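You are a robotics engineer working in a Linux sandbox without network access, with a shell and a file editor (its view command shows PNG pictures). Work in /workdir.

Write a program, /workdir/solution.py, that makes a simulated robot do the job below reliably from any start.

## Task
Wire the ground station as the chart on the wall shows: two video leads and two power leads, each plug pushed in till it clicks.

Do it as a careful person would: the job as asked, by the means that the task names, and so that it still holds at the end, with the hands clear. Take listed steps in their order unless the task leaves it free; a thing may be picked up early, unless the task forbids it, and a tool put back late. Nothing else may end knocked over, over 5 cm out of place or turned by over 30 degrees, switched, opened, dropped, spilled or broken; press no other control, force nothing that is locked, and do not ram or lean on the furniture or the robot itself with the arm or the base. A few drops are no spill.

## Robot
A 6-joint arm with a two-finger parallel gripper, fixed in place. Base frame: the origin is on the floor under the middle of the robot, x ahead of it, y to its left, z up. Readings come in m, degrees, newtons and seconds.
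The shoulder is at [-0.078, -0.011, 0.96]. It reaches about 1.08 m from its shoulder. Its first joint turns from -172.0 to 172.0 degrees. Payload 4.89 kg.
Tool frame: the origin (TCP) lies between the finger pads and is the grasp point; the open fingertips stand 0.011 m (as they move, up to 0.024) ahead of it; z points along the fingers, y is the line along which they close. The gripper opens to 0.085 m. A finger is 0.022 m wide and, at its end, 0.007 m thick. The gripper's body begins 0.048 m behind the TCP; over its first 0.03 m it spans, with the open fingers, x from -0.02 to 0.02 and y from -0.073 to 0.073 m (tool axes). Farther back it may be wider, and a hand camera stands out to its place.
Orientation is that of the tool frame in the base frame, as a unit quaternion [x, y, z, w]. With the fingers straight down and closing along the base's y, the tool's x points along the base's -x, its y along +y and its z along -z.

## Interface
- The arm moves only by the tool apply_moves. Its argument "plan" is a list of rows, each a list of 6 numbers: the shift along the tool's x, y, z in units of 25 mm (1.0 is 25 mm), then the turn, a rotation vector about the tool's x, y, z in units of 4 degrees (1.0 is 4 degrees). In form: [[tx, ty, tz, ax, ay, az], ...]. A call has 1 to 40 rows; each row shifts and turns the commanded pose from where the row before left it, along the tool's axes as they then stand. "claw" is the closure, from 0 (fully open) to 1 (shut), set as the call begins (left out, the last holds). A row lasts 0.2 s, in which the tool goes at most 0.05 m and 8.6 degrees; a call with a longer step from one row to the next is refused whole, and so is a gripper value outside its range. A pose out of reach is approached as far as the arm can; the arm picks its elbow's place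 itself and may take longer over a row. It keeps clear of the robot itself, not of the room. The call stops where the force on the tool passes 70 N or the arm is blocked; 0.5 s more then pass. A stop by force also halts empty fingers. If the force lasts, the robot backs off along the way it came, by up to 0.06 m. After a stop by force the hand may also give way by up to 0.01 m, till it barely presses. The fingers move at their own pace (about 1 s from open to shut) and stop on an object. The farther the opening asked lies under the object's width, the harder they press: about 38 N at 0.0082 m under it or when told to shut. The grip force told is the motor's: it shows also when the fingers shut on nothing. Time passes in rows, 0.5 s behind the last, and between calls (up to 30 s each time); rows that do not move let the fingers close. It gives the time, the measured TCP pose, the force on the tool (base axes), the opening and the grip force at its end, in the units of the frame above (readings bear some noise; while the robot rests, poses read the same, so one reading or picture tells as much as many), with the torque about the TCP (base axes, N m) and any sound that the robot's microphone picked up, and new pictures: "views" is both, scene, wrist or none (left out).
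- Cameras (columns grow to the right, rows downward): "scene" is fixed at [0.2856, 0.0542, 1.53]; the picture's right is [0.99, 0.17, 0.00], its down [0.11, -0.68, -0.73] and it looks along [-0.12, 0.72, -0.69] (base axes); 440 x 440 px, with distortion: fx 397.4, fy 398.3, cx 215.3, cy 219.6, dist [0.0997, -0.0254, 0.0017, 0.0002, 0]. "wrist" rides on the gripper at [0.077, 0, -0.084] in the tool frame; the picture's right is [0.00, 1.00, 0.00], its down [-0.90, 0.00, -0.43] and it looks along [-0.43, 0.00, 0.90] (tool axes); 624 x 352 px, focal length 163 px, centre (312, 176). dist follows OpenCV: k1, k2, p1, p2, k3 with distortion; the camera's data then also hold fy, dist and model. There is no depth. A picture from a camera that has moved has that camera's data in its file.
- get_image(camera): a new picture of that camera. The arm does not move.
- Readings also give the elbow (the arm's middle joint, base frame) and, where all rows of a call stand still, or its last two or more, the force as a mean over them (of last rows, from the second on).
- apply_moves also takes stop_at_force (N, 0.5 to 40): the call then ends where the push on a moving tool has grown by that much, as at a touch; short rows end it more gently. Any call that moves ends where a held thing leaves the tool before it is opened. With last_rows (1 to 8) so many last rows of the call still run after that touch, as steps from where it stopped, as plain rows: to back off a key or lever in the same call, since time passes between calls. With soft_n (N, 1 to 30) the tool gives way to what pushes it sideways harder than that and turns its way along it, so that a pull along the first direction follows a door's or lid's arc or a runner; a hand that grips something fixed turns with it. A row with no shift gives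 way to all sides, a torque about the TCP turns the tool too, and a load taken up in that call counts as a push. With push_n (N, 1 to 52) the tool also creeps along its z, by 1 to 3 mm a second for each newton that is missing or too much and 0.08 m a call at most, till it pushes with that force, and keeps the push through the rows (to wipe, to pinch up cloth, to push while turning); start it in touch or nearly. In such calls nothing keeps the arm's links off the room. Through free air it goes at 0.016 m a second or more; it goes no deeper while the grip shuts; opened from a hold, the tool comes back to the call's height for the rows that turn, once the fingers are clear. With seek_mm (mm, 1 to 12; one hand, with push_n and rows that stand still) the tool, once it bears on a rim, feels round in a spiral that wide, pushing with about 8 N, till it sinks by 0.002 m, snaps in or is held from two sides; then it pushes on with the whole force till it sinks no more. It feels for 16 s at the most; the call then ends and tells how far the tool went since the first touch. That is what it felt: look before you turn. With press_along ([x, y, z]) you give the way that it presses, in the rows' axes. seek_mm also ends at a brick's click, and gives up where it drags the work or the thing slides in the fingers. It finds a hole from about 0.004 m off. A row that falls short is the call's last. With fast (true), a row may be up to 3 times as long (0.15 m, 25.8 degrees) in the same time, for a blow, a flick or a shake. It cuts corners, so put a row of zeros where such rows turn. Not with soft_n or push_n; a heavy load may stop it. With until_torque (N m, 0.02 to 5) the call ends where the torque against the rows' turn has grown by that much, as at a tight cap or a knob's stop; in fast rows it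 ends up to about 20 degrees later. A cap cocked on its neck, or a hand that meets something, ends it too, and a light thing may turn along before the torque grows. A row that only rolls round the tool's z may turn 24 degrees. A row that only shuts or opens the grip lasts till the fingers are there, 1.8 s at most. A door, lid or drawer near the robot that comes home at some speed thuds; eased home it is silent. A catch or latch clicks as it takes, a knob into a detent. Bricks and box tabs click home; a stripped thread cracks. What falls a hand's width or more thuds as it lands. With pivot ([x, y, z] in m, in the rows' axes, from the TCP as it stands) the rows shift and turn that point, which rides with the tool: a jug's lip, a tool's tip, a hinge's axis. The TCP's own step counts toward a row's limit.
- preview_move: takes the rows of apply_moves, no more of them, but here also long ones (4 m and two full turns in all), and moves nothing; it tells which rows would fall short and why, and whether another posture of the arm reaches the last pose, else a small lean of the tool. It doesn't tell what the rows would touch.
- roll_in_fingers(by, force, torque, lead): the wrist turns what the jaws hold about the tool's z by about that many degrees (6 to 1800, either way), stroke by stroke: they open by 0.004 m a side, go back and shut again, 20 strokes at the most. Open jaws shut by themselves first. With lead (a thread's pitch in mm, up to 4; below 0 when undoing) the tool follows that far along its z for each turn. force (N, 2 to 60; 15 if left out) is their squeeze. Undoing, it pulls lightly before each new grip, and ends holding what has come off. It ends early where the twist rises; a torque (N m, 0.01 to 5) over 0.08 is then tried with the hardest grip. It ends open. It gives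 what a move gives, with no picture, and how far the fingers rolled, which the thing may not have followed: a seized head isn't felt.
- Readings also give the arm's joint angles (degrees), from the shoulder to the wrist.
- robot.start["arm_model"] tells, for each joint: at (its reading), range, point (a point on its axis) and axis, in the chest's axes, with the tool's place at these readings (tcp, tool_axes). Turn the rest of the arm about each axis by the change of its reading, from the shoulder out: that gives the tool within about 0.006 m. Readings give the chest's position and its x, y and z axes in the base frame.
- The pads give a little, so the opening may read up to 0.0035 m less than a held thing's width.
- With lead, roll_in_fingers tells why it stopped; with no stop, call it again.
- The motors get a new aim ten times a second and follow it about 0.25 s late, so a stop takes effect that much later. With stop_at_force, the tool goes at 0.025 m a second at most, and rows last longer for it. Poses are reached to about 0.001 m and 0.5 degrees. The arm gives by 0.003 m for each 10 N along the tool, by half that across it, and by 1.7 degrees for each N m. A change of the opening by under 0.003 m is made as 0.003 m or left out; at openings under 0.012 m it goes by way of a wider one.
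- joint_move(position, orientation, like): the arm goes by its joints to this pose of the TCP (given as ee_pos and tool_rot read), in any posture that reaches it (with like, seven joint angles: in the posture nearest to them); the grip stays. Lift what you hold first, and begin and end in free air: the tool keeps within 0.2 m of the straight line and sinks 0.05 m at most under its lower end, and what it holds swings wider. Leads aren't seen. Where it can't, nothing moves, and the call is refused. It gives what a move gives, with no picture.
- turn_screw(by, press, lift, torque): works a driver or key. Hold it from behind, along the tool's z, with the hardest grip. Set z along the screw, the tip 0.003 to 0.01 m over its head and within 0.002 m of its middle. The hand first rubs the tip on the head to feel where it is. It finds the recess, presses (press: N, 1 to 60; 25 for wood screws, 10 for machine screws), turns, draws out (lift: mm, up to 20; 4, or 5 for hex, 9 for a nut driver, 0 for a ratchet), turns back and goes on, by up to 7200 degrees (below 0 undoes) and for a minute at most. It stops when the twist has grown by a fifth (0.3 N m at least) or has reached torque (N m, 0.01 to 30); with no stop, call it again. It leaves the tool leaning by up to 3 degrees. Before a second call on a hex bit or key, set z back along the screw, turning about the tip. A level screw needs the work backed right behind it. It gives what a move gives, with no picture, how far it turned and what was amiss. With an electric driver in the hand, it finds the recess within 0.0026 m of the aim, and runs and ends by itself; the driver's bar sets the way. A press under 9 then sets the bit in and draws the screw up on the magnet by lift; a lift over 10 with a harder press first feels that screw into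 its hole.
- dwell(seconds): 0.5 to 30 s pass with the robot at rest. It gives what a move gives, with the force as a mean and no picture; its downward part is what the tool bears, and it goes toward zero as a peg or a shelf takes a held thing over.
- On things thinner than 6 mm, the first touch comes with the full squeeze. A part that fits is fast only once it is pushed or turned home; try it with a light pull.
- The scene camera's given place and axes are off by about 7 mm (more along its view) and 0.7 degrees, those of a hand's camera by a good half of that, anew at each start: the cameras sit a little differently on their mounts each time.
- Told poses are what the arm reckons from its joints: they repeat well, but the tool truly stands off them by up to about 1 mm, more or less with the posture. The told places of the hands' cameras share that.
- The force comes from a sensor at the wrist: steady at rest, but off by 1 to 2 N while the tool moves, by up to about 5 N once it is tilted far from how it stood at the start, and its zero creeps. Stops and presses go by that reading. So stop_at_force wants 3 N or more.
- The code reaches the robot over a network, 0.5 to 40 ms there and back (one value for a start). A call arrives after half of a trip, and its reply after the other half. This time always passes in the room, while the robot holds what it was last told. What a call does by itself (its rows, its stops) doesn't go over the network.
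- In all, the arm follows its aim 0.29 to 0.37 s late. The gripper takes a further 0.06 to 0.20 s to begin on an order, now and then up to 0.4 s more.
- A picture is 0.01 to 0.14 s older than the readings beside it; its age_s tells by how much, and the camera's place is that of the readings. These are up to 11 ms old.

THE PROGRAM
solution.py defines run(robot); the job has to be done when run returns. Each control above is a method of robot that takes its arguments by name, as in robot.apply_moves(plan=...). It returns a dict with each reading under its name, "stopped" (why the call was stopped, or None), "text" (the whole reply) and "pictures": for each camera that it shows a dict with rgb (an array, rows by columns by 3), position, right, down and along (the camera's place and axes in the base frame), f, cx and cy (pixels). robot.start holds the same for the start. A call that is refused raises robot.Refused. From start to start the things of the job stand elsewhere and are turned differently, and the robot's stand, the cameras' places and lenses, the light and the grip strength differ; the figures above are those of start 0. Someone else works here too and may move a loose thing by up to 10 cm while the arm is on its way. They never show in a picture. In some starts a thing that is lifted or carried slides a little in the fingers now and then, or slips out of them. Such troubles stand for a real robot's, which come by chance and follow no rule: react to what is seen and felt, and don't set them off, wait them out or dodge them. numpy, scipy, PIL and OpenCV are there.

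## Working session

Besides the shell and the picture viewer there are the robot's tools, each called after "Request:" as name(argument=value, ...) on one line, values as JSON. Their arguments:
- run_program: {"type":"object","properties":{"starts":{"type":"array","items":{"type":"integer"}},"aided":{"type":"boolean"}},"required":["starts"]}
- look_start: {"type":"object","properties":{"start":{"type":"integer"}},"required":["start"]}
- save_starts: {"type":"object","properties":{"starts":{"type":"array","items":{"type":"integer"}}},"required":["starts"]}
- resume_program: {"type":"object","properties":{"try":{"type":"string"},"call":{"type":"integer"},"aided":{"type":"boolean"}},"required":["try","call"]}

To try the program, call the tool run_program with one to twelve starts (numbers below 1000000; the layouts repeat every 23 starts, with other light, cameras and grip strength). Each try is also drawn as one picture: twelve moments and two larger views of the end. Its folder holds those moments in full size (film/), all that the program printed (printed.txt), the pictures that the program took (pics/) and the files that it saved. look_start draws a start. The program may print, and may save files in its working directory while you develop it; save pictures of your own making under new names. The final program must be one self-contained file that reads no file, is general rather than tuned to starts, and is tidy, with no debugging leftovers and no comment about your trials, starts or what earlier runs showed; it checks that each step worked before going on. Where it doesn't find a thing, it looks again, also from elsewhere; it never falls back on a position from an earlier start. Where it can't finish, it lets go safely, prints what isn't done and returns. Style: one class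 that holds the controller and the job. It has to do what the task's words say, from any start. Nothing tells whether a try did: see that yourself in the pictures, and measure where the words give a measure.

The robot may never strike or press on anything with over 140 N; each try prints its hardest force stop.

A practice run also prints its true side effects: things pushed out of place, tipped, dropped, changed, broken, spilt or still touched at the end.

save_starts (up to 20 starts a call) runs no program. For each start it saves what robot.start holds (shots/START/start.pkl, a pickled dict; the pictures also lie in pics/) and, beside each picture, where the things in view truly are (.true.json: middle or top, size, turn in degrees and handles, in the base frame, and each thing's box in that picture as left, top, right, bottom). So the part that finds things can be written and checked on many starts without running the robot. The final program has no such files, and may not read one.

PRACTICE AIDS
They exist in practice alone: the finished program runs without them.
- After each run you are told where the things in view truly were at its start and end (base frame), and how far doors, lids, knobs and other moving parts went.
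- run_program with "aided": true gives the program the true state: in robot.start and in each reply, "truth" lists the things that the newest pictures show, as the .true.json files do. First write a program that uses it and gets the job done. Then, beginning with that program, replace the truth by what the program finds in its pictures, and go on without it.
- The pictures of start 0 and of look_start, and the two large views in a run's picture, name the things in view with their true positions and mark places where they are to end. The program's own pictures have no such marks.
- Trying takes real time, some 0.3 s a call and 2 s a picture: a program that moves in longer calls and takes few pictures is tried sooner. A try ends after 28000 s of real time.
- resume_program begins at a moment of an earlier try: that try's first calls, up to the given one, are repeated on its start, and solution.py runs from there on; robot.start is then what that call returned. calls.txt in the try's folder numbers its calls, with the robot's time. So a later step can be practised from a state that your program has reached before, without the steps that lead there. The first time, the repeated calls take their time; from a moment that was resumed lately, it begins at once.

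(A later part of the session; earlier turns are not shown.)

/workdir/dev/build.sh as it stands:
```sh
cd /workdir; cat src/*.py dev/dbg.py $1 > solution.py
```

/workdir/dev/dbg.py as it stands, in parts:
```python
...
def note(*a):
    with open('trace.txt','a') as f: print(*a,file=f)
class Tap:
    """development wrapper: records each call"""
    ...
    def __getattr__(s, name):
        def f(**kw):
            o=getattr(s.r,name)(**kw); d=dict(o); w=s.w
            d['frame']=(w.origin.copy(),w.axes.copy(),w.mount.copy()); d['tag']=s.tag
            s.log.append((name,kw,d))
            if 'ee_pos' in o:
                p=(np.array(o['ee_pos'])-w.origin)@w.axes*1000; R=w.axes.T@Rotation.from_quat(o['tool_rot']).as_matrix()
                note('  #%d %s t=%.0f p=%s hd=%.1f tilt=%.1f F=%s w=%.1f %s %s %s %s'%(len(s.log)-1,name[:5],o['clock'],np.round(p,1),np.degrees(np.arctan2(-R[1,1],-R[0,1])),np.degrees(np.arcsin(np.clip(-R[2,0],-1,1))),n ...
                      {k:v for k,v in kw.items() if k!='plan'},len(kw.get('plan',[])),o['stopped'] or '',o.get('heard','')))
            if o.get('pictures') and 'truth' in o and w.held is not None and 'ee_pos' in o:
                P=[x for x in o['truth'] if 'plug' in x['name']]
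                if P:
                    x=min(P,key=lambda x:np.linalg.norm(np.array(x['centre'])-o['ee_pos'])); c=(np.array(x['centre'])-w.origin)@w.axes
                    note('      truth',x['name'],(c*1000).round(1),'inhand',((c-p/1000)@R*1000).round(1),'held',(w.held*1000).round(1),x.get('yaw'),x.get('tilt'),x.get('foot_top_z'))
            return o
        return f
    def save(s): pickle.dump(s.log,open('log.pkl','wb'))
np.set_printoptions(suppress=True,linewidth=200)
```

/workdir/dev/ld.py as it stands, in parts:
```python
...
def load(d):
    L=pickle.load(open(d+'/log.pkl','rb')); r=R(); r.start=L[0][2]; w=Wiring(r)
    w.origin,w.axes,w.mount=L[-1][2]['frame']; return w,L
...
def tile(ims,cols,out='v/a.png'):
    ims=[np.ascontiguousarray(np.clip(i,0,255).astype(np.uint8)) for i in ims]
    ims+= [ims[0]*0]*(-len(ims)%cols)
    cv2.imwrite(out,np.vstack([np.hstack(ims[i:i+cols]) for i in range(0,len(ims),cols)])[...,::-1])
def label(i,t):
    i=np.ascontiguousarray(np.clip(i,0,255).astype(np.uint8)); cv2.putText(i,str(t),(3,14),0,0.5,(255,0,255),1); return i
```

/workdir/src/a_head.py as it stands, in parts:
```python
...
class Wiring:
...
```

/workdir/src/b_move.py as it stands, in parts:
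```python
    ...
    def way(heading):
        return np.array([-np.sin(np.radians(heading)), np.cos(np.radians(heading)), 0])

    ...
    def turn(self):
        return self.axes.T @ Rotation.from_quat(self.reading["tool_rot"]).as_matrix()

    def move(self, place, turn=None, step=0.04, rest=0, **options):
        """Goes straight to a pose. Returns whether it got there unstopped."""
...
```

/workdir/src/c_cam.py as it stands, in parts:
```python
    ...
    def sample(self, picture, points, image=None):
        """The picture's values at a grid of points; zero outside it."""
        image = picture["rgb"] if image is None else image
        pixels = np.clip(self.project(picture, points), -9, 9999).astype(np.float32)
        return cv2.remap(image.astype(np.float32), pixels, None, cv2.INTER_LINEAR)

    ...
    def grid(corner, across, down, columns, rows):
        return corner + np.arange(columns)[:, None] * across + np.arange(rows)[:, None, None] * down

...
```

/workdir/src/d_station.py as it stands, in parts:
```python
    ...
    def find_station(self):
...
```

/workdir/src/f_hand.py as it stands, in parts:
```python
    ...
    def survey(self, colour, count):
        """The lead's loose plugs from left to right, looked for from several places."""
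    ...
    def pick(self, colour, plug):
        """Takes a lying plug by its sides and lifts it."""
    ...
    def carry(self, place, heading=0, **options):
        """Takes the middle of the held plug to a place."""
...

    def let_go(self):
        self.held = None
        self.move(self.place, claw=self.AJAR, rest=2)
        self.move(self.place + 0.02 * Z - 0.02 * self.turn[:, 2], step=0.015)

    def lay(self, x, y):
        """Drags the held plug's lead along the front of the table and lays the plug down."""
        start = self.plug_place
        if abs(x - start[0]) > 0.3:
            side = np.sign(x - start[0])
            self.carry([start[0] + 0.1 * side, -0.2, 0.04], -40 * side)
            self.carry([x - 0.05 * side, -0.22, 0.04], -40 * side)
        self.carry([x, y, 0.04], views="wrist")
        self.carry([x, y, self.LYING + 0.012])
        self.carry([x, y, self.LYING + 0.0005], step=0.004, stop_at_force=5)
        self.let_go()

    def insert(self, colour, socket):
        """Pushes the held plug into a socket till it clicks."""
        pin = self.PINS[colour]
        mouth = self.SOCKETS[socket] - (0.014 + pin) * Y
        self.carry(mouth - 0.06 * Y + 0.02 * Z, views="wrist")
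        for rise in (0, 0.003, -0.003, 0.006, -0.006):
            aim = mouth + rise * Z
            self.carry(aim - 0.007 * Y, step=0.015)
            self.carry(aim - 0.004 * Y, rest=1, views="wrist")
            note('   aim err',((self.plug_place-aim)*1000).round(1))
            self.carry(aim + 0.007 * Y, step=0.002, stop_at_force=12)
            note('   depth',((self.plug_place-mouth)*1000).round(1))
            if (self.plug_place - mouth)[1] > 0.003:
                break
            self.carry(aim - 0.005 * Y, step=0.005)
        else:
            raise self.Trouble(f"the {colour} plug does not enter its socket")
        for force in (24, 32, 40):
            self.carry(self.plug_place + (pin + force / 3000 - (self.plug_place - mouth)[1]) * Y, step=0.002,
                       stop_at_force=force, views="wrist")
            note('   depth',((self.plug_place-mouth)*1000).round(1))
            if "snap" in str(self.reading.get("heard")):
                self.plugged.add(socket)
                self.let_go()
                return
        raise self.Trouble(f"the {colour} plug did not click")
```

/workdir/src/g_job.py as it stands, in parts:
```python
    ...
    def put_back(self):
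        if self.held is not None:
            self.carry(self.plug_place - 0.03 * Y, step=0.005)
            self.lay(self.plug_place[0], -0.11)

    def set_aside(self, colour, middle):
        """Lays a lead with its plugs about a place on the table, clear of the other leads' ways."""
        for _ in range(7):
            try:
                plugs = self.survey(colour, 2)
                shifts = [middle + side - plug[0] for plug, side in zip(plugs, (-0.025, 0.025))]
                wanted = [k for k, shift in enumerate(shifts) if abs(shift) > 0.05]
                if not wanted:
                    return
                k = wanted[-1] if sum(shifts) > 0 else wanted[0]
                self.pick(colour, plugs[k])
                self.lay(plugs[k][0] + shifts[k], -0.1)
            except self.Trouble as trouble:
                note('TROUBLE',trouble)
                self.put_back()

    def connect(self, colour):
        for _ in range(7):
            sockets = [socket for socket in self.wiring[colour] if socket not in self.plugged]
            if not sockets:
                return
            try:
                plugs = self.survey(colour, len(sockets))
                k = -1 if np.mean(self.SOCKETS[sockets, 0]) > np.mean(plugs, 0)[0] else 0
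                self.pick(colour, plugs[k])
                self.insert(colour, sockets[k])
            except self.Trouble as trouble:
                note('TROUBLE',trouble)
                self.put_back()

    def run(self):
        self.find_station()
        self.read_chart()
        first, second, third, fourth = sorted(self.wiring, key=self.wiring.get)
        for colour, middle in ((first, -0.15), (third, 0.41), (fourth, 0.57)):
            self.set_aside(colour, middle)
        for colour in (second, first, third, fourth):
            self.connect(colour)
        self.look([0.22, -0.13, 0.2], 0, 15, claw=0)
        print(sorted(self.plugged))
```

View /workdir/v/a.png

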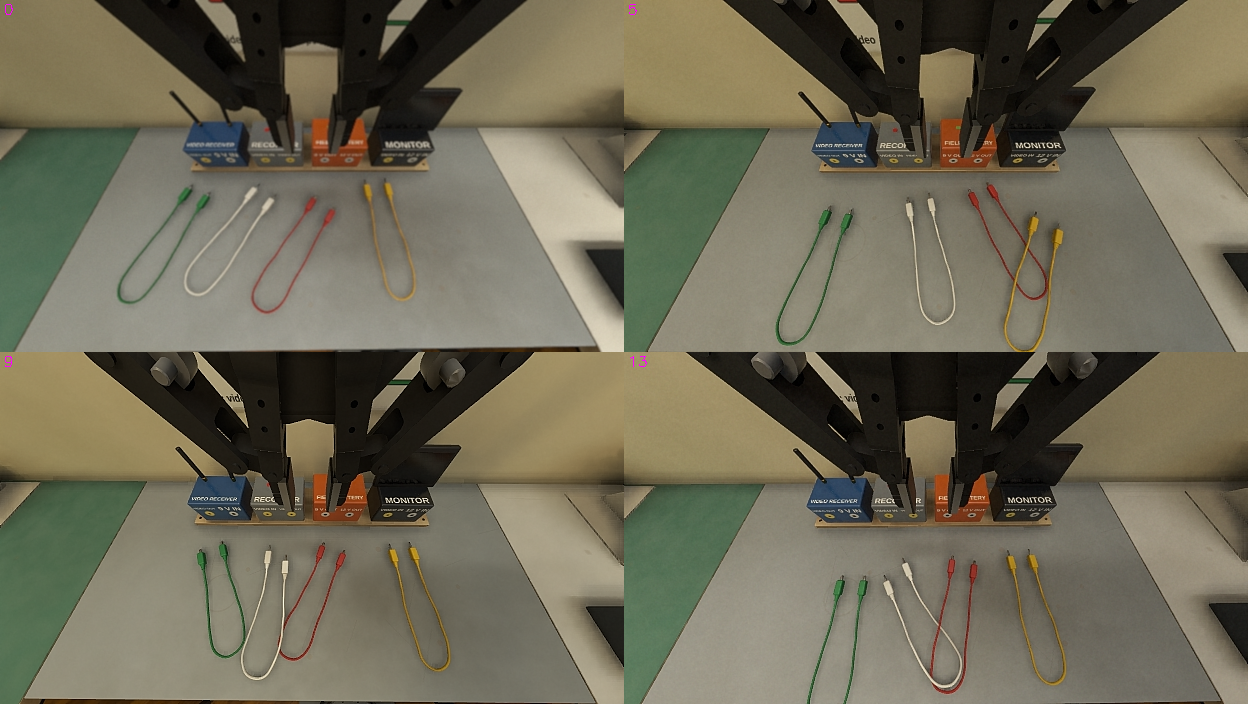

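```bash
cd /workdir && grep -n -B12 -A6 snap runs/011_start4/trace.txt | sed -n 1,62p | cut -c1-220
```

```text
409-  #246 apply t=478 p=[ 382.7 -103.    43.1] hd=-20.8 tilt=12.0 F=[-0.1 -0.8  1.2] w=25.7 {} 2  
410-  #247 apply t=480 p=[ 382.8 -102.9   27.5] hd=-20.8 tilt=12.1 F=[-0.2 -0.9  1. ] w=25.7 {'stop_at_force': 6} 4  
411-  #248 apply t=482 p=[ 382.7 -102.8   27.4] hd=-20.9 tilt=11.8 F=[-0.2 -0.8  0.7] w=12.7 {'claw': 1, 'views': 'wrist'} 3  
412-  #249 apply t=483 p=[ 382.6 -102.9   66.9] hd=-20.9 tilt=11.8 F=[-0.7 -1.   0.4] w=12.7 {} 3  
413-  #250 apply t=485 p=[177.4 -95.8  88.6] hd=0.2 tilt=12.2 F=[ 0.1 -0.4  0.7] w=12.7 {'views': 'wrist'} 9  
414-      truth white video plug [177.2 -87.3  68.5] inhand [-4.1  0.3 21.4] held [-2.6 -0.  21.9] -45.0 90 [0.801, 0.814]
415-  #251 apply t=487 p=[176.9 -42.1  67.7] hd=0.3 tilt=12.2 F=[-0.8 -0.9  0.8] w=12.7 {} 4  
416-  #252 apply t=488 p=[177.1 -39.3  67.6] hd=-0.3 tilt=12.0 F=[-0.7 -0.6  1. ] w=12.7 {'views': 'wrist'} 2  
417-      truth white video plug [177.1 -30.7  47.5] inhand [-4.2  0.  21.4] held [-2.6 -0.  21.9] -45.0 90 [0.78, 0.793]
418-   aim err [ 0.2 -4.2 -0.3]
419-  #253 apply t=490 p=[176.9 -30.   67.2] hd=-0.2 tilt=11.7 F=[-0.6 -5.3 -0.5] w=12.7 {'stop_at_force': 12} 6  
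420-   depth [ 0.   5.  -0.7]
421:  #254 apply t=493 p=[177.1 -20.2  67. ] hd=0.1 tilt=11.7 F=[ 0.4 -3.7  1.2] w=12.7 {'stop_at_force': 24, 'views': 'wrist'} 9 stopped in row 9: the force on the tool changed by as much as was asked; the commanded pos
422-      truth white video plug [177.8 -11.6  46.5] inhand [-4.2 -0.7 21.8] held [-2.6 -0.  21.9] -45.0 90 [0.779, 0.793]
423-   depth [ 0.2 14.8 -0.9]
424-  #255 apply t=494 p=[177.1 -19.5  68.6] hd=0.1 tilt=12.2 F=[-0.7 -0.6  1.1] w=25.9 {'claw': 0.7} 3  
425-  #256 apply t=496 p=[177.1 -24.1 107.8] hd=0.1 tilt=12.2 F=[-0.6 -0.6  0.5] w=25.9 {} 3  
426-  #257 apply t=497 p=[177.  -24.1 110. ] hd=0.1 tilt=12.2 F=[-0.6 -0.8  0.5] w=25.9 {'claw': 0.7} 1  
427-  #258 apply t=499 p=[ 220.8 -129.5  270.6] hd=0.0 tilt=0.2 F=[-0.4 -0.4 -0.1] w=25.9 {'views': 'wrist'} 6  
--
435-  #261 apply t=504 p=[409.7 -95.7  43.2] hd=-47.9 tilt=11.9 F=[-0.2 -1.2  0.7] w=25.9 {} 2  
436-  #262 apply t=505 p=[410.3 -95.5  27.3] hd=-47.9 tilt=11.9 F=[-0.1 -1.   0.7] w=25.9 {'stop_at_force': 6} 4  
437-  #263 apply t=507 p=[410.2 -95.6  27.3] hd=-47.9 tilt=12.4 F=[ 0.2 -1.1  0.4] w=12.7 {'claw': 1, 'views': 'wrist'} 3  
438-  #264 apply t=508 p=[410.7 -96.1  67. ] hd=-47.9 tilt=12.4 F=[-0.3 -1.3 -0.6] w=12.7 {} 3  
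439-  #265 apply t=510 p=[385.1 -94.2  88.4] hd=-0.1 tilt=11.8 F=[-0.3 -0.   0.2] w=13.2 {'views': 'wrist'} 6  
440-      truth white video plug [385.  -87.2  68.5] inhand [-2.8 -0.1 20.9] held [-1.9  0.  21.7] -45.0 89 [0.801, 0.814]
441-  #266 apply t=512 p=[384.8 -41.2  68. ] hd=-0.2 tilt=12.1 F=[-0.6 -0.4  0.8] w=13.2 {} 4  
442-  #267 apply t=513 p=[385.2 -38.3  68.1] hd=0.3 tilt=12.2 F=[-1.  -0.8  0.9] w=13.2 {'views': 'wrist'} 2  
443-      truth white video plug [385.7 -31.4  47.5] inhand [-2.4 -0.6 21.6] held [-1.9  0.  21.7] -45.0 90 [0.781, 0.794]
444-   aim err [ 0.1 -3.8  0.3]
445-  #268 apply t=515 p=[385.1 -28.7  67.2] hd=-0.1 tilt=11.3 F=[-1.3 -4.5 -0.5] w=13.2 {'stop_at_force': 12} 6  
446-   depth [ 0.2  5.4 -0.7]
447:  #269 apply t=517 p=[385.  -18.4  67. ] hd=-0.1 tilt=11.4 F=[  1.8 -24.6   3. ] w=12.7 {'stop_at_force': 24, 'views': 'wrist'} 9  snap
448-      truth white video plug [385.7 -11.6  46.5] inhand [-2.7 -0.7 21.5] held [-1.9  0.  21.7] -45.0 89 [0.779, 0.793]
449-   depth [ 0.  15.8 -0.9]
450-  #270 apply t=520 p=[385.  -18.6  66.9] hd=0.0 tilt=11.5 F=[-0.3 -0.3  0.9] w=25.9 {'claw': 0.7} 3  
451-  #271 apply t=521 p=[385.3 -15.4 107.5] hd=-0.0 tilt=12.6 F=[-0.8 -0.9  0.8] w=25.9 {} 3  
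452-  #272 apply t=522 p=[385.3 -15.4 109. ] hd=-0.0 tilt=12.6 F=[-0.9 -0.4  0.5] w=25.9 {'claw': 0.7} 1  
453-  #273 apply t=524 p=[ 221.  -131.4  271.1] hd=0.3 tilt=-0.0 F=[ 0.3 -0.3  0. ] w=25.9 {'views': 'wrist'} 8  
--
556-  #321 apply t=630 p=[ 537.2 -110.2   42.7] hd=-19.0 tilt=11.7 F=[-0.3 -0.3  1.2] w=25.1 {} 2  
557-  #322 apply t=631 p=[ 537.4 -109.9   27.4] hd=-19.4 tilt=12.2 F=[-0.1  0.1  0.8] w=25.1 {'stop_at_force': 6} 4  
558-  #323 apply t=633 p=[ 537.5 -109.9   27.4] hd=-19.4 tilt=12.2 F=[-0.3 -0.   1.1] w=13.2 {'claw': 1, 'views': 'wrist'} 3  
559-  #324 apply t=634 p=[ 537.3 -110.    66.9] hd=-19.4 tilt=12.1 F=[ 0.  -0.3 -0.1] w=13.2 {} 3  
560-  #325 apply t=637 p=[302.7 -92.3  88.3] hd=0.1 tilt=12.2 F=[ 0.1 -0.1  0.9] w=13.2 {'views': 'wrist'} 10  
561-      truth green power plug [302.3 -85.1  67.5] inhand [-2.6  0.3 21.8] held [-2.6 -0.  21.9] -45.0 90 [0.801, 0.814]
562-  #326 apply t=639 p=[302.  -38.   67.5] hd=0.1 tilt=12.1 F=[-0.1 -0.6  0.6] w=13.2 {} 4  
563-  #327 apply t=640 p=[301.9 -34.9  68.6] hd=0.1 tilt=12.1 F=[-0.3 -0.8  0.6] w=13.2 {'views': 'wrist'} 2  
564-      truth green power plug [301.6 -27.8  47.5] inhand [-2.5  0.3 22.1] held [-2.6 -0.  21.9] -45.0 90 [0.781, 0.794]
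565-   aim err [-0.1 -3.8  0.7]
566-  #328 apply t=642 p=[302.2 -26.8  67.5] hd=0.0 tilt=11.5 F=[ 1.5 -8.4  1.6] w=13.2 {'stop_at_force': 12} 6  
567-   depth [ 0.3  4.2 -0.5]
568:  #329 apply t=644 p=[302.  -20.8  67.4] hd=-0.1 tilt=11.5 F=[ 1.6 -3.9  0.9] w=12.7 {'stop_at_force': 24, 'views': 'wrist'} 7 stopped in row 7: the force on the tool changed by as much as was asked; the commanded po
569-      truth green power plug [302.3 -14.4  46.5] inhand [-2.1 -0.2 21.8] held [-2.6 -0.  21.9] -45.0 89 [0.779, 0.793]
570-   depth [ 0.1 10.2 -0.6]
571-  #330 apply t=646 p=[302.  -20.1  67.7] hd=-0.1 tilt=12.1 F=[ 0.1 -0.3  0.9] w=25.9 {'claw': 0.7} 3  
572-  #331 apply t=647 p=[302.  -24.4 107.2] hd=-0.1 tilt=12.1 F=[ 0.2 -0.2  0.8] w=25.9 {} 3  
573-  #332 apply t=648 p=[302.  -24.3 109.9] hd=-0.1 tilt=12.1 F=[-0.5  0.2  0.5] w=25.9 {'claw': 0.7} 1  
574-  #333 apply t=650 p=[ 219.9 -130.7  269.4] hd=-0.2 tilt=0.1 F=[0.6 0.  0.3] w=25.9 {'views': 'wrist'} 7  
--
579-  #336 apply t=655 p=[547.2 -84.3  43.4] hd=-30.8 tilt=11.9 F=[ 0.1 -0.5  0.6] w=25.9 {} 2  
580-  #337 apply t=657 p=[547.  -84.4  26.8] hd=-30.6 tilt=12.0 F=[-0.2 -0.5  1. ] w=25.9 {'stop_at_force': 6} 4  
```

```bash
cd /workdir && python3 - <<'E'
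import pickle
L=pickle.load(open('runs/011_start4/log.pkl','rb'))
for i in (253,254,269,270,271):
    o=L[i][2]; print(i,L[i][1].get('plan')[:1],len(L[i][1].get('plan')),o['text'][:900].split('truth')[0],'\n')
print(L[269][2].keys())
E
grep -B1 -A5 "snap" runs/011_start*/trace.txt | grep -v truth | cut -c1-200 | head -70
```

```text
253 [[-0.07299547497423849, 0.0009408512622574909, 0.013582849525084177, -0.010848165183904414, -0.0018073316863360786, -0.0118890179059455]] 6 clock: 489.9
ee_pos: [0.2293, 0.7447, 0.8067]
tool_rot: [-0.379, 0.92, 0.036, 0.095]
force: [-4.2, -3.3, -0.5]
torque: [-0.15, 0.0, -0.02]
gripper_width: 0.0127
finger_force: 32.7
joint angles: [68.7, 44.9, 0.0, 82.2, 137.6, 94.9, 23.5]
elbow: [0.163, 0.282, 1.2611]
joints allow a turn about the tool's z of: [150.0, -190.0]
chest position: [-0.0002, 0.0001, 0.96]
chest axes: [[1.0, 0.0, 0.0001], [0.0, 1.0, 0.0001], [-0.0001, -0.0001, 1.0]] 

254 [[-0.07340203227194143, -0.0003514017697133315, 0.015334202543921415, -0.010350896009001933, -0.00960238388435759, -0.004640620176031621]] 9 clock: 492.7
ee_pos: [0.2364, 0.7515, 0.8065]
tool_rot: [-0.382, 0.919, 0.037, 0.095]
force: [-2.4, -2.9, 1.2]
torque: [-0.12, -0.11, -0.07]
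gripper_width: 0.0127
finger_force: 33.0
joint angles: [68.3, 45.8, 0.0, 80.4, 136.8, 94.8, 22.7]
elbow: [0.1662, 0.286, 1.257]
joints allow a turn about the tool's z of: [150.0, -190.0]
chest position: [-0.0001, 0.0001, 0.96]
chest axes: [[1.0, -0.0001, 0.0], [0.0001, 1.0, 0.0001], [0.0, -0.0001, 1.0]]
heard: snap
stopped in row 9: the force on the tool changed by as much as was asked; the commanded pose now lies on the row's line, as far along as the tool got 

269 [[-0.07112357653691406, -0.0002455547199879059, 0.014587340110462366, -0.006410356870415403, -0.01850085201035544, -0.002097888692928526]] 9 clock: 517.2
ee_pos: [0.3846, 0.6057, 0.8065]
tool_rot: [-0.38, 0.92, 0.037, 0.092]
force: [-16.1, -18.7, 3.0]
torque: [-0.29, 0.1, -0.05]
gripper_width: 0.0127
finger_force: 32.8
joint angles: [51.0, 36.6, 0.0, 98.5, 146.4, 91.4, 6.0]
elbow: [0.214, 0.2009, 1.3009]
joints allow a turn about the tool's z of: [170.0, -180.0]
chest position: [-0.0004, -0.0003, 0.96]
chest axes: [[1.0, 0.0, 0.0004], [0.0, 1.0, 0.0005], [-0.0004, -0.0005, 1.0]]
heard: snap 

270 [[0.0, 0.0, 0.0, 0.0, 0.0, 0.0]] 3 clock: 519.6
ee_pos: [0.3845, 0.6056, 0.8064]
tool_rot: [-0.381, 0.919, 0.037, 0.093]
force: [-0.4, 0.0, 0.9]
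mean force: [-0.7, -0.08, 0.69]
torque: [-0.05, -0.06, -0.01]
gripper_width: 0.0259
finger_force: 0.0
joint angles: [51.1, 36.5, 0.0, 98.7, 146.6, 91.4, 6.0]
elbow: [0.213, 0.201, 1.3018]
joints allow a turn about the tool's z of: [170.0, -180.0]
chest position: [-0.0001, 0.0001, 0.96]
chest axes: [[1.0, 0.0, 0.0], [0.0, 1.0, 0.0], [0.0, 0.0, 1.0]] 

271 [[-0.05311460979854762, -0.0007628650115695219, -0.5279890104760571, 0.0, 0.0, 0.0]] 3 clock: 520.9
ee_pos: [0.387, 0.6076, 0.847]
tool_rot: [-0.38, 0.918, 0.04, 0.102]
force: [-1.2, -0.1, 0.8]
torque: [-0.03, -0.15, -0.04]
gripper_width: 0.0259
finger_force: 0.1
joint angles: [51.1, 32.9, 0.0, 97.8, 143.2, 91.5, 6.0]
elbow: [0.2001, 0.1842, 1.317]
joints allow a turn about the tool's z of: [170.0, -180.0]
chest position: [-0.0001, 0.0001, 0.96]
chest axes: [[1.0, 0.0, 0.0], [0.0, 1.0, 0.0], [0.0, 0.0, 1.0]] 

dict_keys(['stopped', 'text', 'clock', 'ee_pos', 'tool_rot', 'force', 'torque', 'gripper_width', 'finger_force', 'joint angles', 'elbow', "joints allow a turn about the tool's z of", 'chest position', 'chest axes', 'heard', 'truth', 'pictures', 'frame', 'tag'])
runs/011_start14/trace.txt-   depth [-0.3  5.5 -1.5]
runs/011_start14/trace.txt:  #247 apply t=391 p=[176.5 -20.   66.2] hd=-0.0 tilt=10.9 F=[ -1.1 -25.5   2.2] w=12.9 {'stop_at_force': 24, 'views': 'wrist'} 9  snap
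runs/011_start14/trace.txt-   depth [-0.5 15.  -1.5]
runs/011_start14/trace.txt-  #248 apply t=394 p=[176.5 -20.   66.3] hd=-0.0 tilt=10.8 F=[-0.3 -0.1 -0.2] w=25.9 {'claw': 0.7} 3  
runs/011_start14/trace.txt-  #249 apply t=395 p=[177.4 -15.8 106.6] hd=-0.1 tilt=12.0 F=[-0.4  0.4 -0.5] w=25.9 {} 3  
runs/011_start14/trace.txt-  #250 apply t=396 p=[177.4 -16.2 109.6] hd=-0.1 tilt=12.2 F=[-0.1 -0.  -0.7] w=25.9 {'claw': 0.7} 1  
--
runs/011_start14/trace.txt-   depth [-0.4  5.6 -0.6]
runs/011_start14/trace.txt:  #262 apply t=417 p=[384.5 -18.8  67.3] hd=0.2 tilt=11.2 F=[  0.1 -23.6   2.4] w=12.9 {'stop_at_force': 24, 'views': 'wrist'} 9  snap
runs/011_start14/trace.txt-   depth [-0.6 15.2 -0.8]
runs/011_start14/trace.txt-  #263 apply t=419 p=[384.6 -18.9  67.2] hd=0.2 tilt=11.3 F=[-0.4 -0.1 -0.2] w=25.9 {'claw': 0.7} 3  
runs/011_start14/trace.txt-  #264 apply t=421 p=[385.  -15.9 108. ] hd=0.2 tilt=12.5 F=[-0.4 -0.1 -0.3] w=25.9 {} 3  
runs/011_start14/trace.txt-  #265 apply t=422 p=[385.1 -16.3 109.7] hd=0.2 tilt=12.5 F=[-0.3  0.3 -0.5] w=25.9 {'claw': 0.7} 1  
--
runs/011_start14/trace.txt-   depth [-0.3  4.3 -1. ]
runs/011_start14/trace.txt:  #277 apply t=443 p=[301.6 -20.3  66.7] hd=0.1 tilt=11.0 F=[ -0.3 -30.5   3.3] w=12.9 {'stop_at_force': 24, 'views': 'wrist'} 7  snap
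runs/011_start14/trace.txt-   depth [-0.4 10.3 -0.8]
runs/011_start14/trace.txt-  #278 apply t=446 p=[301.6 -20.4  66.7] hd=0.1 tilt=11.1 F=[-0.4 -0.2 -0.3] w=25.9 {'claw': 0.7} 3  
runs/011_start14/trace.txt-  #279 apply t=447 p=[302.  -16.  105.6] hd=0.0 tilt=12.0 F=[ 0.  -4.  -3.5] w=25.9 {} 3  
runs/011_start14/trace.txt-  #280 apply t=448 p=[302.  -16.2 110.1] hd=0.0 tilt=12.0 F=[-0.4 -3.  -3.6] w=25.5 {'claw': 0.7} 1  
--
runs/011_start14/trace.txt-   depth [-0.4  4.1 -0.8]
runs/011_start14/trace.txt:  #292 apply t=469 p=[436.5 -19.   67.1] hd=0.2 tilt=11.0 F=[  0.2 -28.5   3. ] w=12.9 {'stop_at_force': 24, 'views': 'wrist'} 7  snap
runs/011_start14/trace.txt-   depth [-0.5 10.9 -0.6]
runs/011_start14/trace.txt-  #293 apply t=472 p=[436.6 -19.   67.1] hd=0.2 tilt=11.1 F=[ 0.  -0.1 -0.1] w=25.9 {'claw': 0.7} 3  
runs/011_start14/trace.txt-  #294 apply t=473 p=[437.  -14.6 107.5] hd=0.1 tilt=12.6 F=[ 0.1  0.2 -0.5] w=25.9 {} 3  
runs/011_start14/trace.txt-  #295 apply t=476 p=[ 219.7 -129.4  200.3] hd=-0.0 tilt=14.9 F=[-0.5  0.4 -0.2] w=85.1 {'views': 'wrist', 'claw': 0} 8  
--
runs/011_start22/trace.txt-   depth [ 0.8  4.3 -0.9]
runs/011_start22/trace.txt:  #160 apply t=276 p=[125.4 -20.8  67. ] hd=-0.1 tilt=11.7 F=[ 2.1 -3.7 -0.7] w=12.8 {'stop_at_force': 24, 'views': 'wrist'} 9 stopped in row 9: the force on the tool change
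runs/011_start22/trace.txt-   depth [ 0.4 14.3 -0.7]
runs/011_start22/trace.txt-  #161 apply t=278 p=[125.4 -20.8  67. ] hd=-0.1 tilt=11.7 F=[ 0.1 -0.2 -0.2] w=25.6 {'claw': 0.7} 3  
runs/011_start22/trace.txt-  #162 apply t=279 p=[124.3 -24.3 108. ] hd=-0.2 tilt=12.1 F=[-0.  -0.3  0. ] w=25.6 {} 3  
runs/011_start22/trace.txt-  #163 apply t=280 p=[124.7 -24.6 110.1] hd=-0.2 tilt=12.1 F=[ 0.1 -0.1 -0.3] w=25.6 {'claw': 0.7} 1  
--
runs/011_start22/trace.txt-   depth [ 1.   6.  -1.2]
runs/011_start22/trace.txt:  #175 apply t=300 p=[  0.8 -19.   68. ] hd=-0.1 tilt=11.3 F=[  5.9 -24.2   1.8] w=12.8 {'stop_at_force': 24, 'views': 'wrist'} 8  snap
runs/011_start22/trace.txt-   depth [ 0.9 15.5 -0.9]
runs/011_start22/trace.txt-  #176 apply t=302 p=[  0.7 -18.8  67.6] hd=-0.1 tilt=11.3 F=[-0.3 -0.4  0.3] w=25.6 {'claw': 0.7} 3  
runs/011_start22/trace.txt-  #177 apply t=304 p=[ -0.1 -16.1 107.8] hd=-0.1 tilt=12.1 F=[ 0.3 -0.1 -0.1] w=25.6 {} 3  
runs/011_start22/trace.txt-  #178 apply t=304 p=[ -0.2 -16.5 110.7] hd=-0.0 tilt=12.1 F=[ 0.1 -0.  -0.9] w=25.6 {'claw': 0.7} 1  
--
runs/011_start22/trace.txt-   depth [ 0.6  4.4 -0.7]
runs/011_start22/trace.txt:  #225 apply t=408 p=[302.8 -20.9  66.9] hd=0.1 tilt=11.5 F=[ 1.8 -4.8  0.5] w=12.8 {'stop_at_force': 24, 'views': 'wrist'} 7 stopped in row 7: the force on the tool changed
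runs/011_start22/trace.txt-   depth [ 0.9  9.7 -0.8]
runs/011_start22/trace.txt-  #226 apply t=410 p=[302.  -20.2  67.6] hd=0.1 tilt=12.1 F=[-0.3 -0.4  0.1] w=25.6 {'claw': 0.7} 3  
runs/011_start22/trace.txt-  #227 apply t=411 p=[302.3 -24.7 106.9] hd=0.1 tilt=12.3 F=[-0.  -0.3 -0.5] w=25.6 {} 3  
runs/011_start22/trace.txt-  #228 apply t=412 p=[302.3 -24.7 109.8] hd=0.1 tilt=12.3 F=[-0.2 -0.1 -0.3] w=25.6 {'claw': 0.7} 1  
--
runs/011_start22/trace.txt-   depth [ 0.8  4.3 -0.5]
runs/011_start22/trace.txt:  #240 apply t=432 p=[437.7 -18.8  67.2] hd=0.2 tilt=11.0 F=[  1.7 -29.1   3.3] w=12.8 {'stop_at_force': 24, 'views': 'wrist'} 7  snap
runs/011_start22/trace.txt-   depth [ 0.6 11.4 -0.3]
runs/011_start22/trace.txt-  #241 apply t=434 p=[437.8 -18.9  67.2] hd=0.2 tilt=11.1 F=[-0.3 -0.7  0. ] w=25.6 {'claw': 0.7} 3  
runs/011_start22/trace.txt-  #242 apply t=435 p=[437.  -14.  107.8] hd=-0.0 tilt=12.0 F=[-0.  -0.3  0.3] w=25.6 {} 3  
runs/011_start22/trace.txt-  #243 apply t=438 p=[ 219.8 -131.3  198.1] hd=-0.1 tilt=15.3 F=[-0.1 -0.1  0.2] w=85.2 {'views': 'wrist', 'claw': 0} 8  
--
runs/011_start4/trace.txt-   depth [ 0.   5.  -0.7]
runs/011_start4/trace.txt:  #254 apply t=493 p=[177.1 -20.2  67. ] hd=0.1 tilt=11.7 F=[ 0.4 -3.7  1.2] w=12.7 {'stop_at_force': 24, 'views': 'wrist'} 9 stopped in row 9: the force on the tool changed 
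runs/011_start4/trace.txt-   depth [ 0.2 14.8 -0.9]
runs/011_start4/trace.txt-  #255 apply t=494 p=[177.1 -19.5  68.6] hd=0.1 tilt=12.2 F=[-0.7 -0.6  1.1] w=25.9 {'claw': 0.7} 3  
runs/011_start4/trace.txt-  #256 apply t=496 p=[177.1 -24.1 107.8] hd=0.1 tilt=12.2 F=[-0.6 -0.6  0.5] w=25.9 {} 3  
runs/011_start4/trace.txt-  #257 apply t=497 p=[177.  -24.1 110. ] hd=0.1 tilt=12.2 F=[-0.6 -0.8  0.5] w=25.9 {'claw': 0.7} 1  
--
runs/011_start4/trace.txt-   depth [ 0.2  5.4 -0.7]
runs/011_start4/trace.txt:  #269 apply t=517 p=[385.  -18.4  67. ] hd=-0.1 tilt=11.4 F=[  1.8 -24.6   3. ] w=12.7 {'stop_at_force': 24, 'views': 'wrist'} 9  snap
runs/011_start4/trace.txt-   depth [ 0.  15.8 -0.9]
runs/011_start4/trace.txt-  #270 apply t=520 p=[385.  -18.6  66.9] hd=0.0 tilt=11.5 F=[-0.3 -0.3  0.9] w=25.9 {'claw': 0.7} 3  
runs/011_start4/trace.txt-  #271 apply t=521 p=[385.3 -15.4 107.5] hd=-0.0 tilt=12.6 F=[-0.8 -0.9  0.8] w=25.9 {} 3  
runs/011_start4/trace.txt-  #272 apply t=522 p=[385.3 -15.4 109. ] hd=-0.0 tilt=12.6 F=[-0.9 -0.4  0.5] w=25.9 {'claw': 0.7} 1  
--
```

```bash
cd /workdir && python3 - <<'E'
import re
s=open('src/f_hand.py').read()
a=s.index('    def let_go(self):'); b=s.index('    def insert(self')
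s=s[:a]+'''    def let_go(self):
        self.held = None
        self.move(self.place, claw=self.AJAR, rest=2)
        back = self.turn[:, 0] * [1, 1, 0]
        self.move(self.place + 0.014 * back + 0.02 * Z, step=0.01)
        self.move(self.place + 0.03 * Z)

    def lay(self, x, y):
        self.carry([x, y, self.LYING + 0.012], step=0.015)
        self.carry([x, y, self.LYING + 0.0005], step=0.004, stop_at_force=5)
        self.let_go()

    def lift_lead(self, plug, other):
        """Peels the held plug's lead off the table till the other plug hangs free."""
        self.carry((plug[:3] + other[:3]) / 2 - 0.08 * self.way(plug[3]) + 0.19 * Z, plug[3], step=0.02, views="both")
        above = other[:3] + 0.045 * self.way(plug[3])
        self.carry(above + 0.36 * Z, plug[3], step=0.02, views="both")
        self.carry(above + 0.44 * Z, plug[3], step=0.012, views="both")

    def lower_lead(self, x, other_x):
        """Lands the hanging plug and lays the lead behind it in a U."""
        self.carry([other_x, 0.01, 0.45], step=0.02, rest=3, views="both")
        self.carry([other_x, 0.01, 0.39], step=0.008)
        self.carry([other_x, -0.03, 0.34], step=0.012, views="both")
        self.carry([(x + other_x) / 2, -0.15, 0.19], step=0.02, views="both")
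        self.carry([x, -0.12, 0.08], step=0.02, views="both")
        self.lay(x, -0.075)

'''+s[b:]
open('src/f_hand.py','w').write(s)
s=open('src/g_job.py').read()
a=s.index('    def set_aside('); b=s.index('    def connect(')
s=s[:a]+'''    def set_aside(self, colour, middle):
        """Lays a lead with its plugs about a place on the table, clear of the other leads' ways."""
        for _ in range(3):
            try:
                plugs = self.survey(colour, 2)
                if all(abs(plug[0] - middle) < 0.09 for plug in plugs) and _:
                    return
                k = self.SIDE
                self.pick(colour, plugs[k])
                self.lift_lead(plugs[k], plugs[k - 1])
                side = 0.04 if k else -0.04
                self.lower_lead(middle + side, middle - side)
            except self.Trouble as trouble:
                note('TROUBLE',trouble)
                self.put_back()

'''+s[b:]
s=s.replace('((first, -0.15), (third, 0.41), (fourth, 0.57))','((first, -0.17), (third, 0.46), (fourth, 0.6))')
open('src/g_job.py','w').write(s)
E
cat > dev/e5.py <<'E'
def run(robot):
    t=Tap(robot); w=Wiring(t); t.w=w
    try:
        w.find_station()
        w.SIDE=int(robot.start['pictures']['scene']['rgb'].sum())%2
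        note('SIDE',w.SIDE)
        for colour,middle in (('yellow',-0.17),('white',0.46),('green',0.6)): w.set_aside(colour,middle)
    finally: t.save()
E
python3 - <<'E'
s=open('/workdir/dev/dbg.py').read()
s=s.replace("""x.get('foot_top_z'))
""","""x.get('foot_top_z'))
                    for x2 in P:
                        if x2['name']==x['name'] and x2 is not x: note('      other',((np.array(x2['centre'])-w.origin)@w.axes*1000).round(),round((x2['yaw']-np.degrees(np.arctan2(w.axes[1,0],w.axes[0,0]))+90+180)%360-180),x2.get('tilt'))
""")
open('/workdir/dev/dbg.py','w').write(s)
E
sh dev/build.sh dev/e5.py; python3 -c "import solution"
```

```text
(no output)
```

Request:
run_program(starts=[4,14,22,5], aided=true)

```text
start 4: the program ran to its end; ended at 191 s after 101 calls; force stops 0; side effects: none; picture: runs/012_start4/film.png
truly, at the start (base frame, m): yellow video lead middle [0.197, 0.5, 0.743]; yellow video plug middle [0.296, 0.565, 0.746], turned -68.0 degrees; yellow video plug middle [0.314, 0.522, 0.746], turned -68.0 degrees; white video lead middle [0.11, 0.652, 0.743]; white video plug middle [0.162, 0.759, 0.746], turned -37.0 degrees; white video plug middle [0.198, 0.732, 0.746], turned -37.0 degrees; red power lead middle [0.132, 0.566, 0.743]; red power plug middle [0.205, 0.658, 0.746], turned -50.0 degrees; red power plug middle [0.234, 0.623, 0.746], turned -50.0 degrees; green power lead middle [-0.007, 0.756, 0.743]; green power plug middle [0.091, 0.819, 0.746], turned -69.0 degrees; green power plug middle [0.108, 0.776, 0.746], turned -69.0 degrees
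truly, at the end (base frame, m): yellow video lead middle [-0.106, 0.862, 0.745]; yellow video plug middle [-0.018, 0.929, 0.746], turned 142.0 degrees; yellow video plug middle [-0.023, 0.947, 0.751], turned 132.0 degrees; white video lead middle [0.331, 0.414, 0.743]; white video plug middle [0.397, 0.508, 0.746], turned -45.0 degrees; white video plug middle [0.427, 0.484, 0.748], turned -43.0 degrees; red power lead middle [0.132, 0.566, 0.743]; red power plug middle [0.205, 0.658, 0.746], turned -50.0 degrees; red power plug middle [0.234, 0.623, 0.746], turned -50.0 degrees; green power lead middle [0.428, 0.322, 0.743]; green power plug middle [0.461, 0.444, 0.746], turned -22.0 degrees; green power plug middle [0.525, 0.384, 0.748], turned -43.0 degrees

start 14: the program ran to its end; ended at 243 s after 125 calls; force stops 0; side effects: none; picture: runs/012_start14/film.png
truly, at the start (base frame, m): yellow video lead middle [0.302, 0.391, 0.743]; yellow video plug middle [0.368, 0.49, 0.746], turned -45.0 degrees; yellow video plug middle [0.4, 0.458, 0.746], turned -45.0 degrees; white video lead middle [0.088, 0.573, 0.743]; white video plug middle [0.158, 0.666, 0.746], turned -44.0 degrees; white video plug middle [0.19, 0.636, 0.746], turned -52.0 degrees; red power lead middle [0.114, 0.536, 0.745]; red power plug middle [0.236, 0.569, 0.746], turned -79.0 degrees; red power plug middle [0.219, 0.52, 0.746], turned -80.0 degrees; green power lead middle [0.033, 0.61, 0.744]; green power plug middle [0.086, 0.725, 0.746], turned -29.0 degrees; green power plug middle [0.11, 0.68, 0.746], turned -27.0 degrees
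truly, at the end (base frame, m): yellow video lead middle [-0.159, 0.817, 0.744]; yellow video plug middle [-0.076, 0.916, 0.749], turned -50.0 degrees; yellow video plug middle [-0.033, 0.805, 0.746], turned -85.0 degrees; white video lead middle [0.307, 0.375, 0.743]; white video plug middle [0.37, 0.472, 0.748], turned -48.0 degrees; white video plug middle [0.431, 0.41, 0.746], turned -67.0 degrees; red power lead middle [0.124, 0.599, 0.743]; red power plug middle [0.237, 0.575, 0.746], turned -109.0 degrees; red power plug middle [0.219, 0.528, 0.746], turned -118.0 degrees; green power lead middle [0.399, 0.278, 0.743]; green power plug middle [0.468, 0.371, 0.748], turned -47.0 degrees; green power plug middle [0.495, 0.338, 0.746], turned -47.0 degrees

start 22: the program ran to its end; ended at 217 s after 120 calls; force stops 0; side effects: vid red lead b is still touched; picture: runs/012_start22/film.png
truly, at the start (base frame, m): yellow video lead middle [0.33, 0.427, 0.743]; yellow video plug middle [0.434, 0.485, 0.746], turned -72.0 degrees; yellow video plug middle [0.449, 0.441, 0.746], turned -72.0 degrees; white video lead middle [0.227, 0.549, 0.744]; white video plug middle [0.289, 0.648, 0.746], turned -44.0 degrees; white video plug middle [0.326, 0.619, 0.747], turned -44.0 degrees; red power lead middle [0.294, 0.54, 0.744]; red power plug middle [0.397, 0.596, 0.746], turned -72.0 degrees; red power plug middle [0.411, 0.552, 0.746], turned -72.0 degrees; green power lead middle [0.164, 0.591, 0.744]; green power plug middle [0.168, 0.705, 0.746], turned -7.0 degrees; green power plug middle [0.211, 0.697, 0.746], turned -19.0 degrees
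truly, at the end (base frame, m): yellow video lead middle [-0.049, 0.842, 0.744]; yellow video plug middle [0.03, 0.952, 0.749], turned -47.0 degrees; yellow video plug middle [0.08, 0.804, 0.746], turned -94.0 degrees; white video lead middle [0.46, 0.401, 0.747]; white video plug middle [0.479, 0.512, 0.75], turned -32.0 degrees; red power lead middle [0.472, 0.486, 0.746]; red power plug middle [0.399, 0.584, 0.746], turned -171.0 degrees; red power plug middle [0.421, 0.565, 0.747], turned 105.0 degrees; green power lead middle [0.495, 0.475, 0.744]; green power plug middle [0.394, 0.515, 0.746], turned 59.0 degrees; green power plug middle [0.399, 0.546, 0.748], turned 63.0 degrees

start 5: the program ran to its end; ended at 205 s after 105 calls; force stops 0; side effects: none; picture: runs/012_start5/film.png
truly, at the start (base frame, m): yellow video lead middle [0.33, 0.492, 0.744]; yellow video plug middle [0.435, 0.552, 0.746], turned -72.0 degrees; yellow video plug middle [0.447, 0.506, 0.746], turned -71.0 degrees; white video lead middle [0.236, 0.638, 0.743]; white video plug middle [0.279, 0.748, 0.746], turned -32.0 degrees; white video plug middle [0.318, 0.724, 0.746], turned -32.0 degrees; red power lead middle [0.367, 0.553, 0.743]; red power plug middle [0.389, 0.668, 0.746], turned -25.0 degrees; red power plug middle [0.431, 0.65, 0.746], turned -22.0 degrees; green power lead middle [0.067, 0.771, 0.743]; green power plug middle [0.145, 0.857, 0.746], turned -54.0 degrees; green power plug middle [0.172, 0.819, 0.746], turned -54.0 degrees
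truly, at the end (base frame, m): yellow video lead middle [0.012, 0.832, 0.743]; yellow video plug middle [0.033, 0.982, 0.747], turned -53.0 degrees; yellow video plug middle [0.165, 0.792, 0.746], turned -84.0 degrees; white video lead middle [0.423, 0.473, 0.743]; white video plug middle [0.478, 0.577, 0.748], turned -45.0 degrees; white video plug middle [0.548, 0.509, 0.746], turned -66.0 degrees; red power lead middle [0.367, 0.553, 0.743]; red power plug middle [0.389, 0.668, 0.746], turned -25.0 degrees; red power plug middle [0.431, 0.65, 0.746], turned -22.0 degrees; green power lead middle [0.519, 0.378, 0.743]; green power plug middle [0.575, 0.477, 0.748], turned -46.0 degrees; green power plug middle [0.643, 0.413, 0.746], turned -68.0 degrees; label feeder middle [0.64, 0.187, 0.777], turned -45.0 degrees; address label middle [0.613, 0.161, 0.815], turned -45.0 degrees
```

```bash
cd /workdir && cat > dev/sv.py <<'E'
"""montage of the survey pictures of tries: sv.py dir [dir...] -> v/a.png"""
from ld import *
ims=[]; cols=4
for d in sys.argv[1:]:
    w,L=load(d); n0=len(ims)
    for i,(n,k,o) in enumerate(L):
        if 'wrist' in o.get('pictures',{}) and 'ee_pos' in o and i>9 and o['gripper_width']>0.02:
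            p=(np.array(o['ee_pos'])-w.origin)@w.axes; Rm=Rotation.from_quat(o['tool_rot']).as_matrix()
            if p[2]>0.18 and abs(Rm[2,2])>0.9 and abs(p[0]-0.22)<0.01 and p[1]>-0.2:
                ims.append(label(w.sample(o['pictures']['wrist'],w.grid(np.array([-0.27,0.04,0.005]),X*.002,-Y*.002,480,190)),d.split('/')[1]+' #%d'%i))
    if ims: ims+=[ims[0]*0]*(-len(ims)%cols)
tile(ims[:40],cols,'v/a.png')
if len(ims)>40: tile(ims[40:80],cols,'v/b.png')
print(len(ims))
E
python3 dev/sv.py runs/012_*; for d in runs/012_*; do echo $d; grep -E "SIDE|TROUBLE|other|truth" $d/trace.txt | cut -c1-70 | awk '/truth/{printf "%s %s %s %s %s %s %s", $2,$5,$6,$7,$8,"",""; next}{print}' | head -24; done
```

```text
32
runs/012_start14
SIDE 0
yellow [ 427.4 -141. 196.        other [461. -63.   6.] 29 90
yellow [452.8 -17.9 366. ]        other [466. -50.  22.] -37 35
yellow [451.4 -18. 447. ]        other [458. -62.  64.] -87 5
yellow [ 3.1 4.6 450.        other [ 54. -59.  70.] -83 7
yellow [-86.7 -18.8 373. ]        other [ -6. -65.  21.] -85 39
yellow [-170.1 -150.4 191. ]        other [-16. -74.   6.] -86 90
yellow [-211.1 -119.3 80. ]        other [-17. -75.   6.] -28 90
yellow [-122. -154.6 198. ]        other [-16. -78.   6.] -17 90
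yellow [-23.1 -30.1 369. ]        other [ -5. -68.  22.] -52 33
yellow [-23.8 -29.4 448. ]        other [-15. -79.  69.] -86 4
yellow [-30.8 -28. 447. ]        other [-19. -84.  68.] -86 3
yellow [-90.2 -29.4 382. ]        other [-51. -93.  24.] -88 24
yellow [-169.4 -149.6 192. ]        other [ -64. -102.    6.] 123 90
yellow [-210.4 -121.4 80. ]        other [ -65. -103.    6.] 9 90
yellow [-153.1 -170.1 197. ]        other [ -65. -106.    6.] 26 90
yellow [-69. -57.7 367. ]        other [-55. -96.  21.] -50 36
yellow [-68.3 -58.4 427. ]        other [ -64. -104.   47.] -91 5
yellow [-69. -57.7 427. ]        other [ -67. -109.   47.] -91 3
yellow [-97.3 -43.6 385. ]        other [ -80. -116.   25.] -91 15
yellow [-170.1 -151.8 190. ]        other [ -94. -128.    6.] 63 90
yellow [-209.7 -120.7 81. ]        other [ -98. -125.    9.] 48 90
white [ 155.9 -166.5 197.        other [186. -86.   6.] 90 90
white [172.8 -40.7 366. ]        other [189. -78.  22.] -76 32
runs/012_start22
SIDE 0
yellow [ 388.6 -199.7 196.1]        other [ 459. -147.    5.] 3 90
yellow [ 468.7 -100.1 365.1]        other [ 467. -137.   21.] -65 35
yellow [ 468.7 -101.5 446.1]        other [ 455. -143.   63.] -114 5
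yellow [ 55.1 -23.8 446.1]        other [ 68. -88.  63.] -94 4
yellow [ 19.1 -24.5 424.1]        other [ 45. -86.  42.] -91 5
yellow [-169.2 -148.6 189.1] inhand        other [ 13. -98.   5.] -23 90
yellow [-208.8 -117.4 77.1] inhand        other [ 11. -99.   5.] -56 90
yellow [-107. -165.7 197.1] inhand        other [ 10. -99.   5.] -19 90
yellow [ 2. -51.3 367.1]        other [ 23. -91.  21.] -59 33
yellow [ 1.3 -52. 447.1]        other [ 13. -99.  68.] -85 5
yellow [ 0.6 -52.7 446.1]        other [  10. -105.   67.] -85 3
yellow [-22. -48.4 427.1] inhand        other [  -1. -109.   48.] -85 3
yellow [-169.2 -150. 191.1] inhand        other [ -28. -123.    5.] 4 90
yellow [-209.5 -119.6 80.1] inhand        other [ -29. -123.    5.] 7 90
yellow [-142.4 -176.9 197.1] inhand        other [ -28. -127.    5.] -24 90
yellow [-29.8 -78.8 368.1] inhand        other [ -15. -118.   21.] -61 31
yellow [-29.1 -79.5 436.1] inhand        other [ -28. -126.   59.] -96 5
yellow [-30.5 -78.1 435.1] inhand        other [ -31. -131.   58.] -96 3
yellow [-39. -73.9 425.1] inhand        other [ -38. -135.   48.] -95 2
yellow [-168.5 -149.3 191.1] inhand        other [ -63. -147.    5.] 19 90
yellow [-209.5 -119.6 81.1] inhand        other [ -64. -148.    5.] 28 90
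white [ 214. -184.6 196.1]        other [ 247. -101.    5.] -16 90
white [232.6 -55.9 365.1] inhand        other [ 245. -105.   16.] -82 52
runs/012_start4
SIDE 1
yellow [ 339.6 -191.9 197.5]        other [ 340. -106.    6.] 130 90
yellow [370.6 -70.3 367.5] inhand        other [341. -93.  22.] -167 34
yellow [370.6 -70.3 446.5] inhand        other [ 345. -106.   64.] -119 5
yellow [ 80.7 -30.8 446.5]        other [-41. -75.  81.] -113 18
yellow [ 64.5 -31.6 439.5]        other [ 23. -85.  56.] -106 4
yellow [-170.2 -147.6 190.5] inhand        other [  17. -119.   12.] -147 64
yellow [-130. -118.6 80.5] inhand        other [  17. -119.   12.] -147 64
yellow [-110.1 -156.8 200.5] inhand        other [-150.  -64.    6.] -76 90
yellow [-108. -133.5 233.5] inhand        other [-150.  -65.    6.] -65 90
yellow [-105.9 -132.8 236.5] inhand        other [-150.  -65.    6.] -65 90
yellow [-107.3 -131.3 239.5] inhand        other [-150.  -65.    6.] -65 90
yellow [-107.3 -128.5 242.5] inhand        other [-150.  -65.    6.] -65 90
yellow [-171. -151.2 193.5] inhand        other [-150.  -65.    6.] -75 90
yellow [-130. -120. 83.5] inhand        other [-150.  -65.    7.] -85 90
white [ 153.6 -143.2 197.5]        other [106. -70.   6.] 165 90
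white [110.4 -23.8 366.5] inhand        other [101. -58.  22.] -132 32
white [110.4 -23.8 446.5] inhand        other [110. -70.  70.] -86 5
white [420.8 11.1 450.5] inhand        other [484. -45.  77.] -88 12
white [420.1 -29.3 339.5] inhand        other [446. -70.  15.] -104 58
white [ 459.8 -149.4 190.5]        other [457. -77.   6.] 101 90
white [ 500.8 -118.3 80.5]        other [463. -79.   6.] 90 90
green [ 16.4 -160.3 196.5]        other [ 18. -73.   6.] 131 90
green [ 43.9 -35.1 366.5]        other [ 19. -58.  21.] -167 27
runs/012_start5
SIDE 0
yellow [ 392. -203.8 196.3]        other [ 459. -151.    6.] 3 90
yellow [ 471.8 -106.8 368.3]        other [ 468. -141.   22.] -65 34
yellow [ 471.8 -105.4 447.3]        other [ 456. -149.   64.] -114 5
yellow [152.1 -43.6 449.3] inhand        other [ 62. -90.  72.] -108 13
yellow [135.2 -43.6 441.3] inhand        other [106. -98.  57.] -100 4
yellow [-161.7 -147.2 197.3] inhand        other [  85. -111.    8.] -65 84
yellow [-166.7 -143.7 179.3] inhand        other [  85. -111.    8.] -65 84
yellow [ 51.1 -125. 196.3]        other [  89. -104.    6.] -11 90
yellow [ 46.1 -80.5 366.3]        other [ 91. -90.  23.] -13 31
yellow [ 46.1 -81.9 434.3]        other [  87. -109.   54.] 21 3
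yellow [ 44. -81.2 434.3]        other [  84. -117.   53.] 20 1
yellow [ 28.4 -77. 425.3]        other [  72. -124.   43.] 16 1
yellow [-163.1 -147.2 197.3] inhand        other [  48. -143.   10.] -65 73
yellow [-168.1 -143.7 180.3] inhand        other [  48. -143.   10.] -65 73
TROUBLE the yellow plug was not gripped
white [ 198.9 -166.6 197.3]        other [215. -80.   6.] 36 90
white [195.2 -38.6 366.3] inhand        other [216. -67.  22.] -26 32
white [193.8 -38.6 446.3] inhand        other [212. -81.  69.] -72 5
white [499.2 11.3 451.3] inhand        other [593. -36.  86.] -79 16
white [500. -29. 340.3] inhand        other [532. -58.  15.] -102 56
white [ 461.3 -147.1 190.3]        other [530. -64.   6.] -6 90
white [ 419.5 -118.2 80.3]        other [518. -70.   6.] 67 90
green [ -1.1 -193. 196.3]        other [  40. -119.    6.] 121 90
```

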